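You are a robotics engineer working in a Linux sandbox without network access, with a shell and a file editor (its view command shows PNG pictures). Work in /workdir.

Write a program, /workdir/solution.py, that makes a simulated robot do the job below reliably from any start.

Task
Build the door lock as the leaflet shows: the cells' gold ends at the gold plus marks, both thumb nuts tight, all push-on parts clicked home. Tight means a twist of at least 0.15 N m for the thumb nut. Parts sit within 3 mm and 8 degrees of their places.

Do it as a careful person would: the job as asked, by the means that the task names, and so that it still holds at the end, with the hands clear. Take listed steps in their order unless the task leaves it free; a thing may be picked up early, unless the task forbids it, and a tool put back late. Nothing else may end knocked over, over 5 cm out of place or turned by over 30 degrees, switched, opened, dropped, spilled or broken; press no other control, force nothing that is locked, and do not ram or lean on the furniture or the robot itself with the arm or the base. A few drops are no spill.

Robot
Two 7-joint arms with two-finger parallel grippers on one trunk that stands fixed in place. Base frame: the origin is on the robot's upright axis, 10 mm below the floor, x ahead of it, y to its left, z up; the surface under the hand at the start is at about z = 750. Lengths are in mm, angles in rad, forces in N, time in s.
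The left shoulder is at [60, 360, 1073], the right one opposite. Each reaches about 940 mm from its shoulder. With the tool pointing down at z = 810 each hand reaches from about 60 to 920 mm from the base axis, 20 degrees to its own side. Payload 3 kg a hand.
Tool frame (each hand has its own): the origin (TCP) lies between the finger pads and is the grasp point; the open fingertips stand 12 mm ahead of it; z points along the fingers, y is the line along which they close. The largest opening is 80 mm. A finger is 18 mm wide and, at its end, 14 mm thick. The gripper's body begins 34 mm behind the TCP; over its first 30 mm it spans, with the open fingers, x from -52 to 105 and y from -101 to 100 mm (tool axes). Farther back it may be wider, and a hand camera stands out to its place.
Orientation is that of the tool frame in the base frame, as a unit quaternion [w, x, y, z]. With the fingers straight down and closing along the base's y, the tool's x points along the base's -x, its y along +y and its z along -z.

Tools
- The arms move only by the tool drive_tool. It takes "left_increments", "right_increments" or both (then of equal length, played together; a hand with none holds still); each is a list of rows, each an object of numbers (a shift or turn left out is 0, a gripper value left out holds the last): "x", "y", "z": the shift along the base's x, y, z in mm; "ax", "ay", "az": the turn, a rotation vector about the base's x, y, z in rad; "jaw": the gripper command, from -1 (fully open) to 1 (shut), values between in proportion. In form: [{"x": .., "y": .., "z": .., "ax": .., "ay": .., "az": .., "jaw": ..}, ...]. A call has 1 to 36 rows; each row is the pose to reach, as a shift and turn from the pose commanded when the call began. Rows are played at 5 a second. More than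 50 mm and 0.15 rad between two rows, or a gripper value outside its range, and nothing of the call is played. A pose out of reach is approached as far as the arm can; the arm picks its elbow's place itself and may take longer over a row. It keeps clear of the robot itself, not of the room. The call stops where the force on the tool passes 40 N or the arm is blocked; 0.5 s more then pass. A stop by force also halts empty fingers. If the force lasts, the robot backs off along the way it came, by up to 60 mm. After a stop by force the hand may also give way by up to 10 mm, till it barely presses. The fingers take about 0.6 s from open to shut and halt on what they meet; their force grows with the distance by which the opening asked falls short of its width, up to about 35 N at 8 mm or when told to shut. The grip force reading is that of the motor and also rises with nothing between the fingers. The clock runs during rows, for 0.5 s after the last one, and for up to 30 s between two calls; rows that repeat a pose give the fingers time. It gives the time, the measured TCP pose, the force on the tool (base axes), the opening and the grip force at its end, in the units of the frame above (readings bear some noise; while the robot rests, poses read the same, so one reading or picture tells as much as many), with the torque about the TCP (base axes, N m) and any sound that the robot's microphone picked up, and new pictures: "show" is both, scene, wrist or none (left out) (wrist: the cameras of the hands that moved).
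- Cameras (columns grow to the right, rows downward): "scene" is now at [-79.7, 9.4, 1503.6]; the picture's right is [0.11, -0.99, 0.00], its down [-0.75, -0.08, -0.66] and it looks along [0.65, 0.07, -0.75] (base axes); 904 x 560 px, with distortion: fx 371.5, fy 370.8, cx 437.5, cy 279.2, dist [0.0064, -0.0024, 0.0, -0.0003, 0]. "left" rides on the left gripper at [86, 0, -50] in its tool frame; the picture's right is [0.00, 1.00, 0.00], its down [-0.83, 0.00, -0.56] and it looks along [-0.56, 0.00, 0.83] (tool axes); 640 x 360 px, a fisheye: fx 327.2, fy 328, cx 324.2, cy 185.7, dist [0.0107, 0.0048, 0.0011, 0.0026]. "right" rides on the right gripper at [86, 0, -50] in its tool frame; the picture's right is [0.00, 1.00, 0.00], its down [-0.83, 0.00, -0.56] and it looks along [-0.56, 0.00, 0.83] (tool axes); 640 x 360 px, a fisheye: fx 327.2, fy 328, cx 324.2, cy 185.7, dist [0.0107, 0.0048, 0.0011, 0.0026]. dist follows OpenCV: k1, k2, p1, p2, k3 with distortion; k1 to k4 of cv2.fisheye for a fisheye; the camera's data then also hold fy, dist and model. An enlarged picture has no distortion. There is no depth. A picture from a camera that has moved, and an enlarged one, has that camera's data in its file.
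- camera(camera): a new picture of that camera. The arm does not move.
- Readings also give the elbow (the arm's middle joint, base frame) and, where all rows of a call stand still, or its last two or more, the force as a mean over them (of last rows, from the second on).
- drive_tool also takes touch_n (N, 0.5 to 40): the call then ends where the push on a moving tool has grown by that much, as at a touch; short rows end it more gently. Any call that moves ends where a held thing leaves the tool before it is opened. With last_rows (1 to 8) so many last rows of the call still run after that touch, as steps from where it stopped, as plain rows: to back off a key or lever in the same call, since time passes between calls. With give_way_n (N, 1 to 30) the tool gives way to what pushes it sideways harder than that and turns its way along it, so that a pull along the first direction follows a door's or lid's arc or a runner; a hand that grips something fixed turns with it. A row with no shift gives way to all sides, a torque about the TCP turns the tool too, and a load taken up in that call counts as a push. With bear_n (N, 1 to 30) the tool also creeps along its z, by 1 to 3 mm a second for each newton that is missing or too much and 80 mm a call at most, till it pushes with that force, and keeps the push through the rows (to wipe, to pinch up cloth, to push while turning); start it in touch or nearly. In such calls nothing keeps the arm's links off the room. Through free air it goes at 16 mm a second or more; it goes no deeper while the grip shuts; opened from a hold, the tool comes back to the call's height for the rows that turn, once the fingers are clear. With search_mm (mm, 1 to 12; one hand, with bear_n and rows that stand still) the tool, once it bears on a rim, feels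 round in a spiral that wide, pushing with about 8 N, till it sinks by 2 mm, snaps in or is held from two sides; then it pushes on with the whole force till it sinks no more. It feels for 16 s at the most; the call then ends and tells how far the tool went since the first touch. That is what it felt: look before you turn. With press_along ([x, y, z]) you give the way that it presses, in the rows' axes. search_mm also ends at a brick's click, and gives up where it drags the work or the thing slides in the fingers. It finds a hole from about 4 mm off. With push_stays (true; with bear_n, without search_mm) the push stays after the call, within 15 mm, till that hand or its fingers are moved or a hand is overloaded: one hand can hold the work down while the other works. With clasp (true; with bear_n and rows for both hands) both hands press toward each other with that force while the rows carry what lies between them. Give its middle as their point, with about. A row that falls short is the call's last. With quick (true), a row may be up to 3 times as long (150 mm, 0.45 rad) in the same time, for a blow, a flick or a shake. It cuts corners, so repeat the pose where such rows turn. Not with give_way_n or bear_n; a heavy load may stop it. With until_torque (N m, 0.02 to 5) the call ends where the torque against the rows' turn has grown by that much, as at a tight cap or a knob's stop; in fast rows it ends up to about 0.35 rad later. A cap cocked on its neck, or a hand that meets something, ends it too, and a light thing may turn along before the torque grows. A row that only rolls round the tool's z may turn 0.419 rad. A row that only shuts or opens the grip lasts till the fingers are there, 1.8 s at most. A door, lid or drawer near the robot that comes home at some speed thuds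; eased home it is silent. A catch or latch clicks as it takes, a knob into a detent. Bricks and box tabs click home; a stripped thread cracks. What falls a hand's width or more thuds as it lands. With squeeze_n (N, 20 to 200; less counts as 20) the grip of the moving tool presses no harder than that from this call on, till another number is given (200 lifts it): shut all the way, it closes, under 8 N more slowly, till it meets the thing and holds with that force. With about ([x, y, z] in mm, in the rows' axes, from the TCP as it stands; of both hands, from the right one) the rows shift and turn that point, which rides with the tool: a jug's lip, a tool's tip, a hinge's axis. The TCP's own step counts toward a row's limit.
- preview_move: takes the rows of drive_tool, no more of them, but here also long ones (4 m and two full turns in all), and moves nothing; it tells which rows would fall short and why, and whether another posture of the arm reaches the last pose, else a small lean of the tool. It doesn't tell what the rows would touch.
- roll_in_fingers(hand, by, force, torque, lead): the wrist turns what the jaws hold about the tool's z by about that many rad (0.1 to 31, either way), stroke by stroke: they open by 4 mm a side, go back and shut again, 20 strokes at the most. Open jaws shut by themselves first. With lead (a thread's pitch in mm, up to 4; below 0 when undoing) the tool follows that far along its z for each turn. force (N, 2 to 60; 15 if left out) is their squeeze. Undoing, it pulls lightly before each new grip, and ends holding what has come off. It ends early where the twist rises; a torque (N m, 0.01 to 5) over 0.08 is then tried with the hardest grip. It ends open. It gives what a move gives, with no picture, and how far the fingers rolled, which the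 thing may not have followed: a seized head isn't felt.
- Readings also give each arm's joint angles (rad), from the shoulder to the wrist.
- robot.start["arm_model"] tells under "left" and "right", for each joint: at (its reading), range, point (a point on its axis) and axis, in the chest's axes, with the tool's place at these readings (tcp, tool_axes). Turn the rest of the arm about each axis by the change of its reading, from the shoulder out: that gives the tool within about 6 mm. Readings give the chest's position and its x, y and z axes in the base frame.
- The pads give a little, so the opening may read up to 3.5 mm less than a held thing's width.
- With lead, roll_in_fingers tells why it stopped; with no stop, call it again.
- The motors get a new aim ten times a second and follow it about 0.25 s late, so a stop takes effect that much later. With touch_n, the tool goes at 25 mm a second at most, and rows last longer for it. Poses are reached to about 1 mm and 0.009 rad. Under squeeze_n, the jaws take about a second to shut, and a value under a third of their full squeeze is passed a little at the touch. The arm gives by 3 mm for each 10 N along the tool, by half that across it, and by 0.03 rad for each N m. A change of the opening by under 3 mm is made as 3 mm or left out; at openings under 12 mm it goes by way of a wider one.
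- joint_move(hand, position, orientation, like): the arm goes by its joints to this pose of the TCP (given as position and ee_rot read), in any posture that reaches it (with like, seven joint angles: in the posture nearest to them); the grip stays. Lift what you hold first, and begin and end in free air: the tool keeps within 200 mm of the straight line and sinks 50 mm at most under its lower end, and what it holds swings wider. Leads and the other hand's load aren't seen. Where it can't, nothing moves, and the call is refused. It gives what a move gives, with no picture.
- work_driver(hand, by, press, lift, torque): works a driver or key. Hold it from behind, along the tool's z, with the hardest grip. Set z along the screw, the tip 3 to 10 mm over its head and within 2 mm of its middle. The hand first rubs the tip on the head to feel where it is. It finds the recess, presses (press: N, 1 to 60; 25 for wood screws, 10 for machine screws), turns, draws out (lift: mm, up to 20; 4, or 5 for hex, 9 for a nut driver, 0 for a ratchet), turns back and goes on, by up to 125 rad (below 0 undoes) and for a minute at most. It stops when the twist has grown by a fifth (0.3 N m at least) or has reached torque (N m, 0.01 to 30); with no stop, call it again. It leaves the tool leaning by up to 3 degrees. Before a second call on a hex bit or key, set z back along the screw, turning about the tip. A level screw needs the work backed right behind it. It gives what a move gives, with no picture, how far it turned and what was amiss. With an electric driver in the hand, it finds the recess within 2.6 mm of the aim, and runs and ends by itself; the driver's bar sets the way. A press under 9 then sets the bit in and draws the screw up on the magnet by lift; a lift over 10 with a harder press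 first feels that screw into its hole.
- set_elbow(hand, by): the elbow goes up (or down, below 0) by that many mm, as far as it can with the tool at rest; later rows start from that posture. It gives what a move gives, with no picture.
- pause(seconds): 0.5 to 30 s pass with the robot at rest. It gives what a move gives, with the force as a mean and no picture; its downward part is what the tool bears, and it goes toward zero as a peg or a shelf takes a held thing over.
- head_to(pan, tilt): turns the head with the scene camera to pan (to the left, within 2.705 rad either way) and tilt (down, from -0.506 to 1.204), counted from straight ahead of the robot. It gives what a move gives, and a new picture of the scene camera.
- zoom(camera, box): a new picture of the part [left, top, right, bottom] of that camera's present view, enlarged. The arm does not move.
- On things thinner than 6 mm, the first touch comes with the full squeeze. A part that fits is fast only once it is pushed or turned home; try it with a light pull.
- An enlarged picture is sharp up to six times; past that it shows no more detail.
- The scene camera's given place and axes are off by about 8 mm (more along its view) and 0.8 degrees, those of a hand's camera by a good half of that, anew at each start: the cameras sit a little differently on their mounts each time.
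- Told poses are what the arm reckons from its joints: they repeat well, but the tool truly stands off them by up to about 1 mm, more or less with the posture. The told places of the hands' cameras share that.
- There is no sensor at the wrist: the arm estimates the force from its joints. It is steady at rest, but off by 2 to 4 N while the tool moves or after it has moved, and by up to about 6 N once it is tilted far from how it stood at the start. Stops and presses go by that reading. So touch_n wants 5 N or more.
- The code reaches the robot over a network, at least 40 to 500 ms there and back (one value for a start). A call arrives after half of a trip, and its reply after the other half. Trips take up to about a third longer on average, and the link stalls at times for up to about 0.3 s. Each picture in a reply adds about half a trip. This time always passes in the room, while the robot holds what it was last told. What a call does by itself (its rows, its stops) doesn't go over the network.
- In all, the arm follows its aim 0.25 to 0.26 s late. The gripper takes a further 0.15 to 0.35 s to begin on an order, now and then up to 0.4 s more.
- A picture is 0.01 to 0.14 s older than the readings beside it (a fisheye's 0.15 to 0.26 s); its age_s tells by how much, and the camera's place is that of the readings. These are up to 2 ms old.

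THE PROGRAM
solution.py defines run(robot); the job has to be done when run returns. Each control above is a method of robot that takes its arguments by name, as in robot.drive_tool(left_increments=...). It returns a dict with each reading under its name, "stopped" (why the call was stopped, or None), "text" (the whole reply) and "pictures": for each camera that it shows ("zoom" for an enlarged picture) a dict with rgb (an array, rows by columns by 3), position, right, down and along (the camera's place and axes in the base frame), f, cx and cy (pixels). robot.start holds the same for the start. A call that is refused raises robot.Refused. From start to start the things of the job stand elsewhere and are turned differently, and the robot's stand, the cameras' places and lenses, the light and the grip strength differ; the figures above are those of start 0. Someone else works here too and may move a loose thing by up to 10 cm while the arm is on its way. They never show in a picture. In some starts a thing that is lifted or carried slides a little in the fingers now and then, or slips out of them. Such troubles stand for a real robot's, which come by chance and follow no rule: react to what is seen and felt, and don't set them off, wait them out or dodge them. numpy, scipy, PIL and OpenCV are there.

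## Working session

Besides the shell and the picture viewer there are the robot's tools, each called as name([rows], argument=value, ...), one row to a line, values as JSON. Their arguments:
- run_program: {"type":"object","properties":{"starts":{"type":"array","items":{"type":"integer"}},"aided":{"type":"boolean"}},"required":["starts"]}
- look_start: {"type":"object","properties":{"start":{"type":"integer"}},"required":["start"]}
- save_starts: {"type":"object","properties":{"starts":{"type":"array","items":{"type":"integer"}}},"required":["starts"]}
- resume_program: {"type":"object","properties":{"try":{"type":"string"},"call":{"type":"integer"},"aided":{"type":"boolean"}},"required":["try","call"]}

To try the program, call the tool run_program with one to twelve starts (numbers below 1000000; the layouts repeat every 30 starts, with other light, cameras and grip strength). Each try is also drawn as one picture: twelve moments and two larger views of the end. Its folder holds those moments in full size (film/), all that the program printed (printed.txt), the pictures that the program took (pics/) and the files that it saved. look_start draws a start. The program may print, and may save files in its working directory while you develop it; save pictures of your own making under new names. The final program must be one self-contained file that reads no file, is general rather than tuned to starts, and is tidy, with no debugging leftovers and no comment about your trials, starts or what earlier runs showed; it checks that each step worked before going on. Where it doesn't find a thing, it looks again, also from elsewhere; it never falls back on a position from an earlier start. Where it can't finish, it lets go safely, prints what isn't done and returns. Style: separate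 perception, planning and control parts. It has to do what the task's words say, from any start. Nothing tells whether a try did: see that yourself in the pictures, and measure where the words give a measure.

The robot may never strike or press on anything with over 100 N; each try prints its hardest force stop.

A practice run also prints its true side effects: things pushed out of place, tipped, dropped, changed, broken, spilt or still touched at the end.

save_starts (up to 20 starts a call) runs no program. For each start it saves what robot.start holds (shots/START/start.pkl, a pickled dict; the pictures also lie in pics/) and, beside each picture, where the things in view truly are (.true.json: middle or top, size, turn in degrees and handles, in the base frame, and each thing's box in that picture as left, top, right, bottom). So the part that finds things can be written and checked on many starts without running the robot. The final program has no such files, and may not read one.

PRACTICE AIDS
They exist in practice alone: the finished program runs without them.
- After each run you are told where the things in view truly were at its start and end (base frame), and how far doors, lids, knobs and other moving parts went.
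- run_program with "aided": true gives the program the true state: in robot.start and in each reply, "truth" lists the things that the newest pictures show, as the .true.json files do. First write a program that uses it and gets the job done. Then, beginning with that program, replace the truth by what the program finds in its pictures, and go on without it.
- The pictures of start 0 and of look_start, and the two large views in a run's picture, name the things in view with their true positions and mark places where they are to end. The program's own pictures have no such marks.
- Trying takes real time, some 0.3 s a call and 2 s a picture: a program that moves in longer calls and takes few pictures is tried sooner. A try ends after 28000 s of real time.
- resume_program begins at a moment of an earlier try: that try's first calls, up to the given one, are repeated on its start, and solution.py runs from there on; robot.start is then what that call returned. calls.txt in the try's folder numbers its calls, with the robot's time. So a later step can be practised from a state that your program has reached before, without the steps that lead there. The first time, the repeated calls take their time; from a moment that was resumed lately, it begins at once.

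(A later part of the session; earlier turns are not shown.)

```bash
cd /workdir && cat src/a_head.py src/b_shape.py src/c_parts.py
```

```text
"""Builds the door lock of the leaflet with two arms.

Geometry    poses as 4x4 matrices
Models      the parts as solids, and their seats in the case
Perception  finds the parts in pictures by their colours and by fitting the models' edges
Planning    kinematics, clearances, and the choice of hands, grips and places
Control     guarded arm and finger moves
Job         the leaflet's steps, each checked before the next

Lengths are in mm, angles in rad, forces in N.
"""
from dataclasses import dataclass, field, replace
from functools import cached_property, lru_cache, partial
from itertools import groupby, islice, product

import cv2
import numpy as np
from scipy.ndimage import gaussian_filter1d
from scipy.spatial.transform import Rotation

# =====================================================================================
# Geometry
# =====================================================================================

X, Y, Z = np.eye(3)
HALF_TURN, FULL_TURN = np.pi, 2 * np.pi
DOWN = np.diag([-1.0, 1.0, -1.0])


def turn(vector):
    return Rotation.from_rotvec(vector).as_matrix()


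def turn_vector(matrix):
    return Rotation.from_matrix(matrix[:3, :3]).as_rotvec()


def pose(position=(0, 0, 0), rotation=None):
    matrix = np.eye(4)
    matrix[:3, 3] = position
    if rotation is not None:
        matrix[:3, :3] = rotation
    return matrix


def flat_pose(x, y, z, yaw=0.0):
    return pose((x, y, z), turn(Z * yaw))


def inverse(matrix):
    return pose(-matrix[:3, :3].T @ matrix[:3, 3], matrix[:3, :3].T)


def apply(matrix, points):
    return np.asarray(points, float) @ matrix[:3, :3].T + matrix[:3, 3]


def shifted(matrix, vector):
    return pose(matrix[:3, 3] + vector, matrix[:3, :3])


def nudged(matrix, change):
    """The pose shifted by change[:3] and turned by change[3:6], both in its own axes."""
    return matrix @ pose(change[:3], turn(change[3:6]))


def offset(start, end):
    """The change for which nudged(start, change) is end."""
    step = inverse(start) @ end
    return np.r_[step[:3, 3], turn_vector(step)]


def yaw_of(matrix):
    return np.arctan2(matrix[1, 0] - matrix[0, 1], matrix[0, 0] + matrix[1, 1])


def tilt_of(matrix):
    return np.arccos(np.clip(matrix[2, 2], -1, 1))


def direction(yaw):
    return np.array([np.cos(yaw), np.sin(yaw), 0.0])


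def ring(radius, z, count=6):
    return [radius * direction(FULL_TURN * k / count) + Z * z for k in range(count)]


def grid(xs, ys, z):
    return list(product(xs, ys, [z]))


def stations(first, last, most):
    """Evenly spaced values from first to last, no farther apart than most."""
    return np.linspace(first, last, int(abs(last - first) / most) + 2)


def tool_pose(position, heading, lean=(0, 0, 0)):
    """The tool pointing down, its camera looking toward heading, then leant by a level rotation vector."""
    return pose(position, turn(lean) @ turn(Z * heading) @ DOWN)


def heading_of(tool):
    return yaw_of(tool[:3, :3] @ DOWN)


def lean_of(tool):
    return turn_vector(tool[:3, :3] @ DOWN @ turn(-Z * heading_of(tool)))


def wrap(angle, period=FULL_TURN):
    return (angle + period / 2) % period - period / 2


def unit(vectors):
    return vectors / (np.linalg.norm(vectors, axis=-1, keepdims=True) + 1e-12)


def norm(vector):
    return float(np.linalg.norm(vector))


# =====================================================================================
# Models
# =====================================================================================

FAR = 15.0      # a gap beyond which its size is of no interest


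class Shape:
    """A thing as solids that block the view, and as points along the edges that show in pictures.

    An edge point has a place on the core of its rounding, a tangent, the normals of the two faces
    that meet there, and the rounding's radius.
    """

    def __init__(self, spacing=1.5):
        self.spacing = spacing
        self.rows = [np.zeros((0, 13))]
        self.boxes = []             # low corner, high corner and rounding
        self.rods = []              # x, y, radius, bottom, top and rounding
        self.frame = np.eye(4)      # where the solids' axes lie

    @cached_property
    def edges(self):
        return np.vstack(self.rows)

    @cached_property
    def corners(self):
        """The corners of the box round all solids."""
        ends = [box[:2] for box in self.boxes] + [((x - r, y - r, z0), (x + r, y + r, z1)) for x, y, r, z0, z1, _ in self.rods]
        return apply(self.frame, list(product(*zip(np.min(ends, axis=(0, 1)), np.max(ends, axis=(0, 1))))))

    @cached_property
    def skin(self):
        """Points all over the surface."""
        points, step = [], 1.6 * self.spacing
        for low, high, rounding in self.boxes:
            lattice = np.array(list(product(*(stations(a, b, step) for a, b in zip(low, high)))))
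            shell = lattice[np.any((lattice == low) | (lattice == high), axis=1)]
            core = np.clip(shell, low + rounding, high - rounding)
            points.append(core + rounding * unit(shell - core))
        for x, y, radius, z0, z1, rounding in self.rods:
            ends = product(stations(1, radius - rounding, step), (z0, z1))
            side = product([radius], stations(z0 + rounding, z1 - rounding, step))
            points += [np.add(ring(r, z, 36), (x, y, 0)) for r, z in (*ends, *side)]
        return np.vstack([apply(self.frame, np.vstack(points)), self.edges[self.edges[:, 12] == 0, :3]])

    def placed(self, frame):
        """A copy of the shape, moved to frame."""
        shape = Shape(self.spacing)
        shape.boxes, shape.rods, shape.frame = self.boxes, self.rods, frame @ self.frame
        directions = [self.edges[:, i:i + 3] @ frame[:3, :3].T for i in (3, 6, 9)]
        shape.rows = [np.hstack([apply(frame, self.edges[:, :3]), *directions, self.edges[:, 12:]])]
        return shape

    def _fractions(self, length):
        count = int(length / self.spacing + 0.37) + 1
        return (np.arange(count)[:, None] + 0.5) / count

    def _add(self, points, tangents, first, second, rounding):
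        columns = np.broadcast_arrays(points, tangents, first, second)
        self.rows.append(np.hstack(columns + (np.full((len(points), 1), rounding),)))

    def line(self, start, end, first=Z, second=Z, rounding=0.0):
        start, end = np.array(start, float), np.array(end, float)
        points = start + self._fractions(norm(end - start)) * (end - start)
        self._add(points, unit(end - start), first, second, rounding)
        return self

    def circle(self, x, y, z, radius, face=Z, side=0, rounding=0.0):
        """A round mark (side 0), an outer rim (side 1) or the rim of a hole (side -1)."""
        angle = 2 * np.pi * self._fractions(2 * np.pi * radius)
        outward = np.cos(angle) * X + np.sin(angle) * Y
        core = (x, y, z) + outward * (radius - side * rounding) - face * rounding
        self._add(core, np.cross(Z, outward), face, side * outward if side else face, rounding)
        return self

    def band(self, z, radius):
        """A mark round the side of a rod on the axis."""
        angle = 2 * np.pi * self._fractions(2 * np.pi * radius)
        outward = np.cos(angle) * X + np.sin(angle) * Y
        self._add(outward * radius + Z * z, np.cross(Z, outward), outward, outward, 0.0)
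        return self

    def mark(self, x0, x1, y0, y1, z):
        corners = [(x0, y0, z), (x1, y0, z), (x1, y1, z), (x0, y1, z)]
        for start, end in zip(corners, corners[1:] + corners[:1]):
            self.line(start, end)
        return self

    def box(self, x0, x1, y0, y1, z0, z1, rounding=0.0, show="top sides"):
        self.boxes.append((np.array((x0, y0, z0)), np.array((x1, y1, z1)), rounding))
        r = rounding
        corners = [(x0 + r, y0 + r), (x1 - r, y0 + r), (x1 - r, y1 - r), (x0 + r, y1 - r)]
        normals = [-Y, X, Y, -X]
        for i, (corner, normal) in enumerate(zip(corners, normals)):
            following = corners[(i + 1) % 4]
            if "top" in show:
                self.line((*corner, z1 - r), (*following, z1 - r), Z, normal, r)
            if "foot" in show:
                self.line((*corner, z0 + r), (*following, z0 + r), -Z, normal, r)
            if "seam" in show:
                self.line((*corner, z0) + r * normal, (*following, z0) + r * normal, normal, normal)
            if "sides" in show:
                self.line((*corner, z0 + r), (*corner, z1 - r), normal, normals[i - 1], r)
        return self

    def rod(self, x, y, radius, z0, z1, rounding=0.0, show="top sides", solid=True):
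        if solid:
            self.rods.append((x, y, radius, z0, z1, rounding))
        if "top" in show:
            self.circle(x, y, z1, radius, Z, 1, rounding)
        if "foot" in show:
            self.circle(x, y, z0, radius, -Z, 1, rounding)
        if "sides" in show:
            for way in (1, -1):
                ends = [(x, y, z0 + rounding), (x, y, z1 - rounding)][::way]
                self.line(*ends, 0 * Z, 0 * Z, radius)
        return self

    def gear(self, count, root, tip, root_width, tip_width, height):
        self.rod(0, 0, root, 0, height, show="")
        for k in range(count):
            rotation = turn(Z * 2 * np.pi * k / count)
            outline = [(root, -root_width / 2), (tip, -tip_width / 2), (tip, tip_width / 2), (root, root_width / 2)]
            corners = [rotation @ (x, y, height) for x, y in outline]
            normals = [unit(np.cross(b - a, Z)) for a, b in zip(corners, corners[1:])]
            for a, b, normal in zip(corners, corners[1:], normals):
                self.line(a, b, Z, normal)
            for i in (1, 2):
                self.line(corners[i] - Z * height, corners[i], normals[i - 1], normals[i])
            self.line(corners[1] - Z * height, corners[2] - Z * height, -Z, normals[1])
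        return self

    def outline(self, eye):
        """Where the edges lie as seen from eye, and which of them face it."""
        core, tangent, first, second = (self.edges[:, i:i + 3] for i in (0, 3, 6, 9))
        rounding = self.edges[:, 12:]
        distance = np.linalg.norm(eye - core, axis=1, keepdims=True)
        sight = (eye - core) / distance
        across = unit(np.cross(tangent, sight))
        between = first + second
        across[np.sum(across * between, axis=1) < 0] *= -1
        facing = np.sum(first * sight, axis=1) > 0, np.sum(second * sight, axis=1) > 0
        flank = ~first.any(axis=1)
        crease = facing[0] & facing[1]
        outward = np.where(crease[:, None], unit(between), unit(across + sight * rounding / distance))
        seen = (facing[0] | facing[1] | flank) & ~(crease & (rounding[:, 0] > 1.5))
        return core + outward * rounding, tangent, seen

    def hides(self, points, eye, margin):
        """Which of the points lie behind the solids, these grown by margin."""
        points, eye = apply(inverse(self.frame), points), apply(inverse(self.frame), eye)
        hidden = np.zeros(len(points), bool)
        ray = eye - points
        ray[np.abs(ray) < 1e-6] = 1e-6
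        near = 0.6 / np.linalg.norm(ray, axis=1)
        for low, high, rounding in self.boxes:
            grown = margin - 0.3 * rounding
            low, high = (low - grown - points) / ray, (high + grown - points) / ray
            enter, leave = np.minimum(low, high).max(axis=1), np.maximum(low, high).min(axis=1)
            hidden |= (leave > np.maximum(enter, near)) & (enter < 1)
        square = np.sum(ray[:, :2] ** 2, axis=1)
        for x, y, radius, z0, z1, rounding in self.rods:
            start, grown = points[:, :2] - (x, y), margin - 0.3 * rounding
            middle = -np.sum(start * ray[:, :2], axis=1) / square
            half = middle ** 2 - (np.sum(start ** 2, axis=1) - (radius + grown) ** 2) / square
            half = np.sqrt(np.maximum(half, 0))
            low, high = (z0 - grown - points[:, 2]) / ray[:, 2], (z1 + grown - points[:, 2]) / ray[:, 2]
            enter = np.maximum(middle - half, np.minimum(low, high))
            leave = np.minimum(middle + half, np.maximum(low, high))
            hidden |= (leave > np.maximum(enter, near)) & (enter < 1)
        return hidden

    def distance(self, points):
        """How far the nearest of the points is from the solids, up to FAR; below 0 inside."""
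        near = np.all((points > self.corners.min(axis=0) - FAR) & (points < self.corners.max(axis=0) + FAR), axis=1)
        if not near.any():
            return FAR
        points = apply(inverse(self.frame), points[near])
        gaps = [np.maximum(low - points, points - high) for low, high, _ in self.boxes]
        for x, y, radius, z0, z1, _ in self.rods:
            along = np.maximum(z0 - points[:, 2], points[:, 2] - z1)
            gaps.append(np.c_[np.hypot(points[:, 0] - x, points[:, 1] - y) - radius, along])
        return min(FAR, *(np.min(np.linalg.norm(np.maximum(gap, 0), axis=1) + np.minimum(gap.max(axis=1), 0))
                          for gap in gaps))


class Group(Shape):
    """Several shapes as one."""

    def __init__(self, members):
        super().__init__()
        corners = np.vstack([member.corners for member in members])
        self.members, self.rows = members, [member.edges for member in members]
        self.boxes = [(corners.min(axis=0), corners.max(axis=0), 0.0)]

    @cached_property
    def skin(self):
        return np.vstack([member.skin for member in self.members])

    def hides(self, points, eye, margin):
        return np.any([member.hides(points, eye, margin) for member in self.members], axis=0)

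    def distance(self, points):
        return min(member.distance(points) for member in self.members)


@dataclass(eq=False)
class Body:
    """A shape at a pose, at the size that it has here."""
    shape: Shape
    pose: np.ndarray
    scale: float = 1.0

    def to_world(self, points):
        return apply(self.pose, np.asarray(points, float) * self.scale)

    def to_own(self, points):
        return apply(inverse(self.pose), points) / self.scale

    def at(self, new_pose):
        return Body(self.shape, new_pose, self.scale)

    def turned(self, rotation):
        """The body after that rotation about its middle."""
        return self.at(pose(self.middle, rotation) @ shifted(self.pose, -self.middle))

    def flipped(self, angle=HALF_TURN):
        return self.turned(turn(self.pose[:3, 0] * angle))

    def levelled(self):
        return self.turned(turn(Z * yaw_of(self.pose)) @ self.pose[:3, :3].T)

    def resting_on(self, level):
        return self.at(shifted(self.pose, Z * (level - self.bottom)))

    @property
    def is_upright(self):
        return tilt_of(self.pose) < 0.1

    @property
    def skin(self):
        return self.to_world(self.shape.skin)

    @property
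    def bottom(self):
        return self.skin[:, 2].min()

    @property
    def position(self):
        return self.pose[:3, 3]

    @property
    def corners(self):
        return self.to_world(self.shape.corners)

    @property
    def middle(self):
        return self.corners.mean(axis=0)

    @property
    def radius(self):
        return norm(self.corners[0] - self.middle)

    def lattice(self):
        """Points that fill the box round the body."""
        low, high = self.shape.corners.min(axis=0), self.shape.corners.max(axis=0)
        return self.to_world(list(product(*(stations(a, b, 18) for a, b in zip(low, high)))))

    def hides(self, points, eye, margin=1.0):
        return self.shape.hides(self.to_own(points), self.to_own(eye), margin)

    def distance(self, points):
        return self.shape.distance(self.to_own(points)) * self.scale


# The lock at its nominal size; all its parts share one scale, which is measured. A part's origin is
# under its middle. In the case, x points to the cells' end and y to the deadbolt's side.

FLOOR, RIM, COVER_TOP = 4.2, 13.5, 28.2
STUDS, PITCH = ((-90, -43), (6, 8)), 0.8
CELL_ROWS, CELL_MIDDLE, MARK_OFFSET = (36, 54, 72, 90), -22, 18


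def case_shape():
    shape = Shape(2.0).box(-104.9, 104.7, -57.4, 57.1, 0.2, FLOOR, 1.2, "foot")
    walls = [(-104.9, 104.7, 54.7, 57.1), (-104.9, 104.7, -57.4, -55), (102.2, 104.7, -55, 55),
             (-104.9, -102.4, -55, 22.9), (-104.9, -102.4, 48.7, 55), (17.6, 23.5, -55, 55)]
    for wall in walls:
        shape.box(*wall, FLOOR, RIM, 0.4, "top")
    shape.mark(-102.4, 17.6, -55, 54.7, FLOOR)
    for k, x in enumerate(CELL_ROWS):
        plus, minus = CELL_MIDDLE + MARK_OFFSET * (-1) ** k, CELL_MIDDLE - MARK_OFFSET * (-1) ** k
        shape.mark(x - 6.5, x + 6.5, plus - 5.8, plus + 5.8, FLOOR).mark(x - 4.6, x + 4.6, minus - 1.25, minus + 1.25, FLOOR)
    ribs = [(-37.9, -18, -29.7, -27.8, 10.3), (-37.9, -18, -53.8, -51.8, 10.3), (-43.2, -41, -47.2, -33.9, 10.3),
            (64.1, 67, 24.2, 41.8, 9.6), (93.2, 96.1, 24.2, 41.8, 9.6),
            (70.3, 89.9, 20.1, 23, 9.6), (70.3, 89.9, 43.1, 46, 9.6),
            (25.7, 101.5, 4.1, 7, 15), (25.7, 101.5, -51, -48.8, 15)]
    ribs += [(x - 1.2, x + 1.2, -39.9, -4.1, 10.9) for x in range(27, 100, 18)]
    ribs += [(x - 1.6, x + 1.6, y - 1.6, y + 1.6, 19.4) for x, y in product((26.4, 99.6), (-53.3, 53.3))]
    for *outline, top in ribs:
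        shape.box(*outline, FLOOR, top, 0.4, "top sides seam")
    for x, y in ((-92, 36), (-58, 36), (-58, -2), (-21.5, -2), (-3.55, -20.5)):
        shape.rod(x, y, 2.5, FLOOR, 16.4, 1.2)
    for x in (-31, 7):
        shape.rod(x, 36, 4.2, FLOOR, 7.6).rod(x, 36, 2.5, 7.6, 14.6, 1.2)
    for x, y in STUDS:
        shape.rod(x, y, 4.9, FLOOR, 24.8).rod(x, y, 2.5, 24.8, 38.1, 1.2)
    for x, y, outer, inner in ((-64.1, -42.2, 8.5, 6.5), (41.9, 32.6, 12.8, 10.7)):
        shape.rod(x, y, outer, FLOOR, 8.6, 0.3, solid=False).circle(x, y, 8.6, inner, Z, -1, 0.3)
    return shape


WHOLE = "top sides foot"


def board_shape():
    shape = Shape(1.0).box(-25, 25, -14, 14, 0, 2, 0.3, "top foot").box(-7.5, 7.5, -7, 7, 2, 12.5, 0.6, WHOLE)
    shape.box(-22, -4, -13.1, -8.4, 2, 6.15, 0.4, WHOLE)
    for side in (-1, 1):
        shape.circle(19 * side, 0, 2, 3.15, Z, -1, 0.2).circle(19 * side, 0, 0, 3.15, -Z)
        for x in 4.25 + 5 * np.arange(4):
            shape.mark(x - 1.07, x + 1.07, 10.5 * side - 1.8, 10.5 * side + 1.8, 2)
    return shape


def bolt_shape():
    shape = Shape(1.0).box(-40, 30, -11.5, 11.5, 0, 10.4, 0.4, WHOLE).box(-7.5, 7.5, -5.3, 5.3, 10.4, 19, 0.5)
    shape.line((-32.4, -11.5, 10.4), (-32.4, 11.5, 10.4))
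    for x in (-17, 17):
        shape.circle(x, 0, 10.4, 3, Z, -1, 0.2).circle(x, 0, 0, 3, -Z)
    return shape


def gear_shape(count, root, root_width, hub):
    return Shape(0.8).gear(count, root, root + 2.87, root_width, 1.5, 5.9).rod(0, 0, hub, 5.9, 19, 0.8)


def lying(radius, middle=0.0):
    """Lays a rod along x, with its top end ahead."""
    return pose((-middle, 0, radius), turn(Y * np.pi / 2))


def motor_shape():
    shape = Shape(1.0).box(-12.6, -9.05, -9.9, 9.9, 0.5, 15.5, 1.2, WHOLE).box(-12, 8.4, -9.9, 9.9, 0, 16, 4.2, WHOLE)
    shape.rows += Shape(0.8).rod(0, 0, 3.85, 13, 27.55).placed(lying(7.8)).rows
    return shape.box(8, 27, -2.6, 2.6, 5.2, 10.4, show="")


def cover_shape(half_length, handle_x, handle_y, handle_top):
    shape = Shape(1.5).box(-half_length, half_length, -57.5, 57.5, 0, 14.65, 0.4, WHOLE)
    return shape.box(handle_x - 18, handle_x + 18, handle_y - 6.5, handle_y + 6.5, 14.65, handle_top, 1.3, WHOLE)


def gear_cover_shape():
    shape = cover_shape(62.6, 5.85, -31.2, 25).mark(-8.3, 20, -35, -27.4, 25)
    for x, y, radius in ((-47.55, -43, 3.06), (48.5, 8, 3.06), (-15.45, -2, 6.17), (30.6, 36, 4.5)):
        shape.circle(x, y, 14.65, radius)
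    return shape


def knurled_shape(radius, bottom, shoulder, top_radius, top):
    shape = Shape(0.8).rod(0, 0, radius, bottom, shoulder, 0, "sides foot").circle(0, 0, top, top_radius)
    return shape.rod(0, 0, top_radius - 1, bottom, top, show="")


def nut_shape():
    shape = knurled_shape(10.9, 3.4, 10.8, 10.32, 11.6).circle(0, 0, 11.6, 2.95)
    return shape.rod(0, 0, 7.2, 0, 3.4, 0, "sides foot").circle(0, 0, 0, 3.7, -Z)


def knob_shape():
    return knurled_shape(16.9, 1, 15, 15.7, 16.05).circle(0, 0, 0, 15.7, -Z).circle(0, 0, 0, 5.5, -Z)


def cell_shape():
    shape = Shape(1.0).rod(0, 0, 7.08, -24.45, 24.45, 0.8, WHOLE).circle(0, 0, -24.45, 4.8, -Z).band(9.6, 7.08)
    return shape.placed(lying(7.08))


SENSOR_RADIUS, SENSOR_LENGTH, SENSOR_CHAMFER = 6.0, 17.7, 1.15
ROUND = 0.0


@dataclass(frozen=True, eq=False)
class Kind:
    name: str
    shape: Shape
    symmetry: float             # the turn after which it fits its seat again
    patches: dict               # places on its upper side, by their colour
    width: float                # between the fingers when they close along its y; 0 where they may not
    length: float               # the same along its x
    tips: float                 # height of the fingertips in the deepest of those grips
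    rises: tuple = (0, 1.8, 3.6)    # by how much they may be higher
    holds: tuple = ((0, 0),)    # where those grips may be
    teeth: int = 0
    postures: tuple = (0,)      # the tilts at which it usually rests on the table
    two_faced: bool = False     # whether it looks much the same upside down

    @property
    def repeat(self):
        """The turn after which it looks the same again."""
        return FULL_TURN / self.teeth if self.teeth else self.symmetry

    def alike(self, body, wanted):
        """Of the bodies that look like this one, that which is turned most nearly as the wanted pose."""
        def spun(body):
            axis, repeat = self.shape.frame[:3, 2], 0 if self is CELL else self.repeat
            step = body.pose[:3, :3].T @ wanted[:3, :3]
            spin = yaw_of(self.shape.frame[:3, :3].T @ step @ self.shape.frame[:3, :3])
            return body.turned(turn(body.pose[:3, :3] @ axis * (spin - wrap(spin, repeat) if repeat else spin)))

        bodies = map(spun, [body, body.flipped()] if self.two_faced else [body])
        return min(bodies, key=lambda body: norm(offset(body.pose, wanted)[3:]))


CASE = Kind("case", case_shape(), FULL_TURN,
            {"grey": grid((-80, -45, -10), (-15, 20), FLOOR), "black": grid(CELL_ROWS, (-28, -16), FLOOR)},
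            width=9.8, length=9.8, tips=7, rises=(0, 3, 7, 10), holds=STUDS[1:])
BOARD = Kind("circuit board", board_shape(), FULL_TURN,
             {"green": grid((-22, -13, 13, 22), (6,), 2) + grid((13, 22), (-6,), 2),
              "black": ring(4, 12.5), "white": grid((-18, -13), (-10.8,), 6.15)},
             width=14, length=15, tips=3.8, holds=((0, 0), (0, 2.5)))
BOLT = Kind("deadbolt", bolt_shape(), FULL_TURN,
            {"grey": grid((-26, 25), (-7, 0, 7), 10.4), "gold": grid((-36,), (-7, 0, 7), 10.4)},
            width=10.6, length=15, tips=12)
YELLOW_GEAR = Kind("yellow gear", gear_shape(16, 8.7, 2.9, 6.2).circle(0, 0, 19, 2.92, Z, -1), ROUND,
                   {"gold": ring(4.6, 19) + ring(7.5, 5.9)}, width=12.4, length=12.4, tips=8, teeth=16)
WHITE_GEAR = Kind("white gear", gear_shape(22, 12.9, 3.15, 6.7).circle(0, 0, 19, 2.92, Z, -1), ROUND,
                  {"white": ring(5, 19) + ring(10.5, 5.9)}, width=13.4, length=13.4, tips=8, teeth=22)
BLACK_GEAR = Kind("black gear", gear_shape(32, 19.4, 3.45, 6.7).rod(0, 0, 5.5, 19, 26, 0.3).rod(0, 0, 3.9, 26, 36.65, 1.2),
                  ROUND, {"black": ring(10, 5.9) + ring(17, 5.9)}, width=13.4, length=13.4, tips=8, teeth=32)
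SENSOR = Kind("sensor", Shape(0.8).rod(0, 0, SENSOR_RADIUS, 0, SENSOR_LENGTH, 2.0, WHOLE), ROUND,
              {"red": ring(3, SENSOR_LENGTH) + ring(5.4, 5) + ring(5.4, 12)},
              width=12, length=12, tips=8.3, postures=(0, np.pi / 2), two_faced=True)
MOTOR = Kind("motor", motor_shape(), FULL_TURN,
             {"grey": grid((-5, 3), (-4, 4), 16), "red": grid((-11,), (-5, 0, 5), 15.3), "white": grid((19, 24), (0,), 11)},
             width=20, length=0, tips=7.2, two_faced=True)
GEAR_COVER = Kind("gear cover", gear_cover_shape(), FULL_TURN,
                  {"black": grid((0, 25, 50), (-10, 20, 48), 14.65), "blue": grid((-3, 6, 15), (-31.2,), 25)},
                  width=13, length=36, tips=16.3, holds=((5.85, -31.2),))
NUT = Kind("thumb nut", nut_shape(), ROUND, {"grey": ring(7, 11.6)}, width=21.8, length=21.8, tips=3)
BUTTON = Kind("button", Shape(0.8).rod(0, 0, 10.47, 3.3, 12.55, 1.2, WHOLE).rod(0, 0, 4, 0, 3.3, 0.3, "sides foot"), ROUND,
              {"green": ring(7, 12.55)}, width=21, length=21, tips=5)
KNOB = Kind("knob", knob_shape(), ROUND, {"gold": ring(12, 16.05) + ring(4, 16.05)}, width=33.8, length=33.8, tips=5)
RELAY = Kind("relay", Shape(0.8).box(-12.35, 12.35, -9.35, 9.35, 0, 16.9, 0.9, WHOLE), HALF_TURN,
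             {"blue": grid((-9, 0, 9), (-6, 6), 16.9)}, width=18.7, length=24.7, tips=9.4, two_faced=True)
BUZZER = Kind("buzzer", Shape(0.8).rod(0, 0, 10, 0, 15.85, 1.35, WHOLE).circle(0, 0, 15.85, 6.5), ROUND,
              {"black": ring(8.2, 15.9), "gold": ring(3.5, 15.9)}, width=19.8, length=19.8, tips=8.4)
CELL = Kind("cell", cell_shape(), FULL_TURN,
            {"green": grid((-19, -8, 3), (-1, 1), 14.2), "gold": grid((14, 20), (-1, 1), 14.2)},
            width=0, length=50, tips=8, holds=((0, 0), (0, -3.5), (0, 3.5)))
CELL_COVER = Kind("battery cover", cover_shape(41.85, 0, 0, 24), HALF_TURN,
                  {"black": grid((-30, 0, 30), (-45, -25, 25, 45), 14.65) + grid((-10, 0, 10), (0,), 24)},
                  width=13, length=36, tips=16.3)

LOOSE, TIGHT, SNAP, THREAD = "loose", "tight", "snap", "thread"


@dataclass(frozen=True, eq=False)
class Seat:
    kind: Kind
    place: tuple        # x, y, z and yaw in the case
    entry: float        # how far above its place the part first meets the lock
    fit: str = LOOSE
    short: float = 0    # by how much the fingers that hold it have to stay short of its place

    def pose_in(self, lock):
        return lock.pose @ flat_pose(*np.multiply(self.place[:3], lock.scale), *self.place[3:])


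def leaflet_seats(plus_ends):
    """The seats in the leaflet's order. plus_ends tells for each cell's row whether its plus mark is toward +y or -y."""
    return [Seat(BOARD, (-12, 36, 7.8), 7, LOOSE, 2), Seat(BOLT, (-75, 36, FLOOR), 12.5),
            Seat(YELLOW_GEAR, (-3.55, -20.5, FLOOR), 12.5, LOOSE, 2), Seat(WHITE_GEAR, (-21.5, -2, FLOOR), 12.5, LOOSE, 2),
            Seat(BLACK_GEAR, (-58, -2, FLOOR), 12.5, LOOSE, 2),
            Seat(SENSOR, (-64.1, -42.2, FLOOR), 5, SNAP, 2.5), Seat(MOTOR, (-28, -40.75, FLOOR), 6.5, SNAP, 3.5),
            Seat(GEAR_COVER, (-42.5, 0, 14.2), 16),
            *(Seat(NUT, (*stud, 29.9), 9, THREAD) for stud in STUDS),
            Seat(BUTTON, (-12, 36, 25.3), 4, SNAP), Seat(KNOB, (-58, -2, 30.3), 11, SNAP),
            Seat(RELAY, (80.1, 33, FLOOR), 5.5, SNAP, 2.5), Seat(BUZZER, (41.9, 32.6, FLOOR), 4.5, SNAP, 2.5),
            *(Seat(CELL, (x, CELL_MIDDLE, FLOOR, end * np.pi / 2), 11, TIGHT, 4) for x, end in zip(CELL_ROWS, plus_ends)),
            Seat(CELL_COVER, (63, 0, 14), 7, SNAP)]


FINGERTIP = 12.0        # how far the fingertips stand ahead of the TCP
PAD_HALF_WIDTH = 8.8


def fingers_shape(opening):
    """The fingers in the tool's frame, with those of their edges that the hand's camera sees well."""
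    shape = Shape(0.7)
    for side in (-1, 1):
        def at(x, out, z):
            return x, side * (opening / 2 + out), z
        shape.box(-8.5, 8.5, *sorted(side * (opening / 2 + np.array([0, 13.9]))), -5, 9.5, show="")
        shape.box(-10, 10, *sorted(side * (opening / 2 + np.array([8, 27]))), -40, -8, show="")
        for out in (9.3, 14.2):
            shape.line(at(8.8, out, -4), at(8.8, out, 8), X, X)
        shape.line(at(8.8, 2, 9.85), at(8.8, 11, 9.85), X, X).line(at(-8.8, 1.5, -5.3), at(-8.8, 6, -5.3), X, X)
    return shape
```

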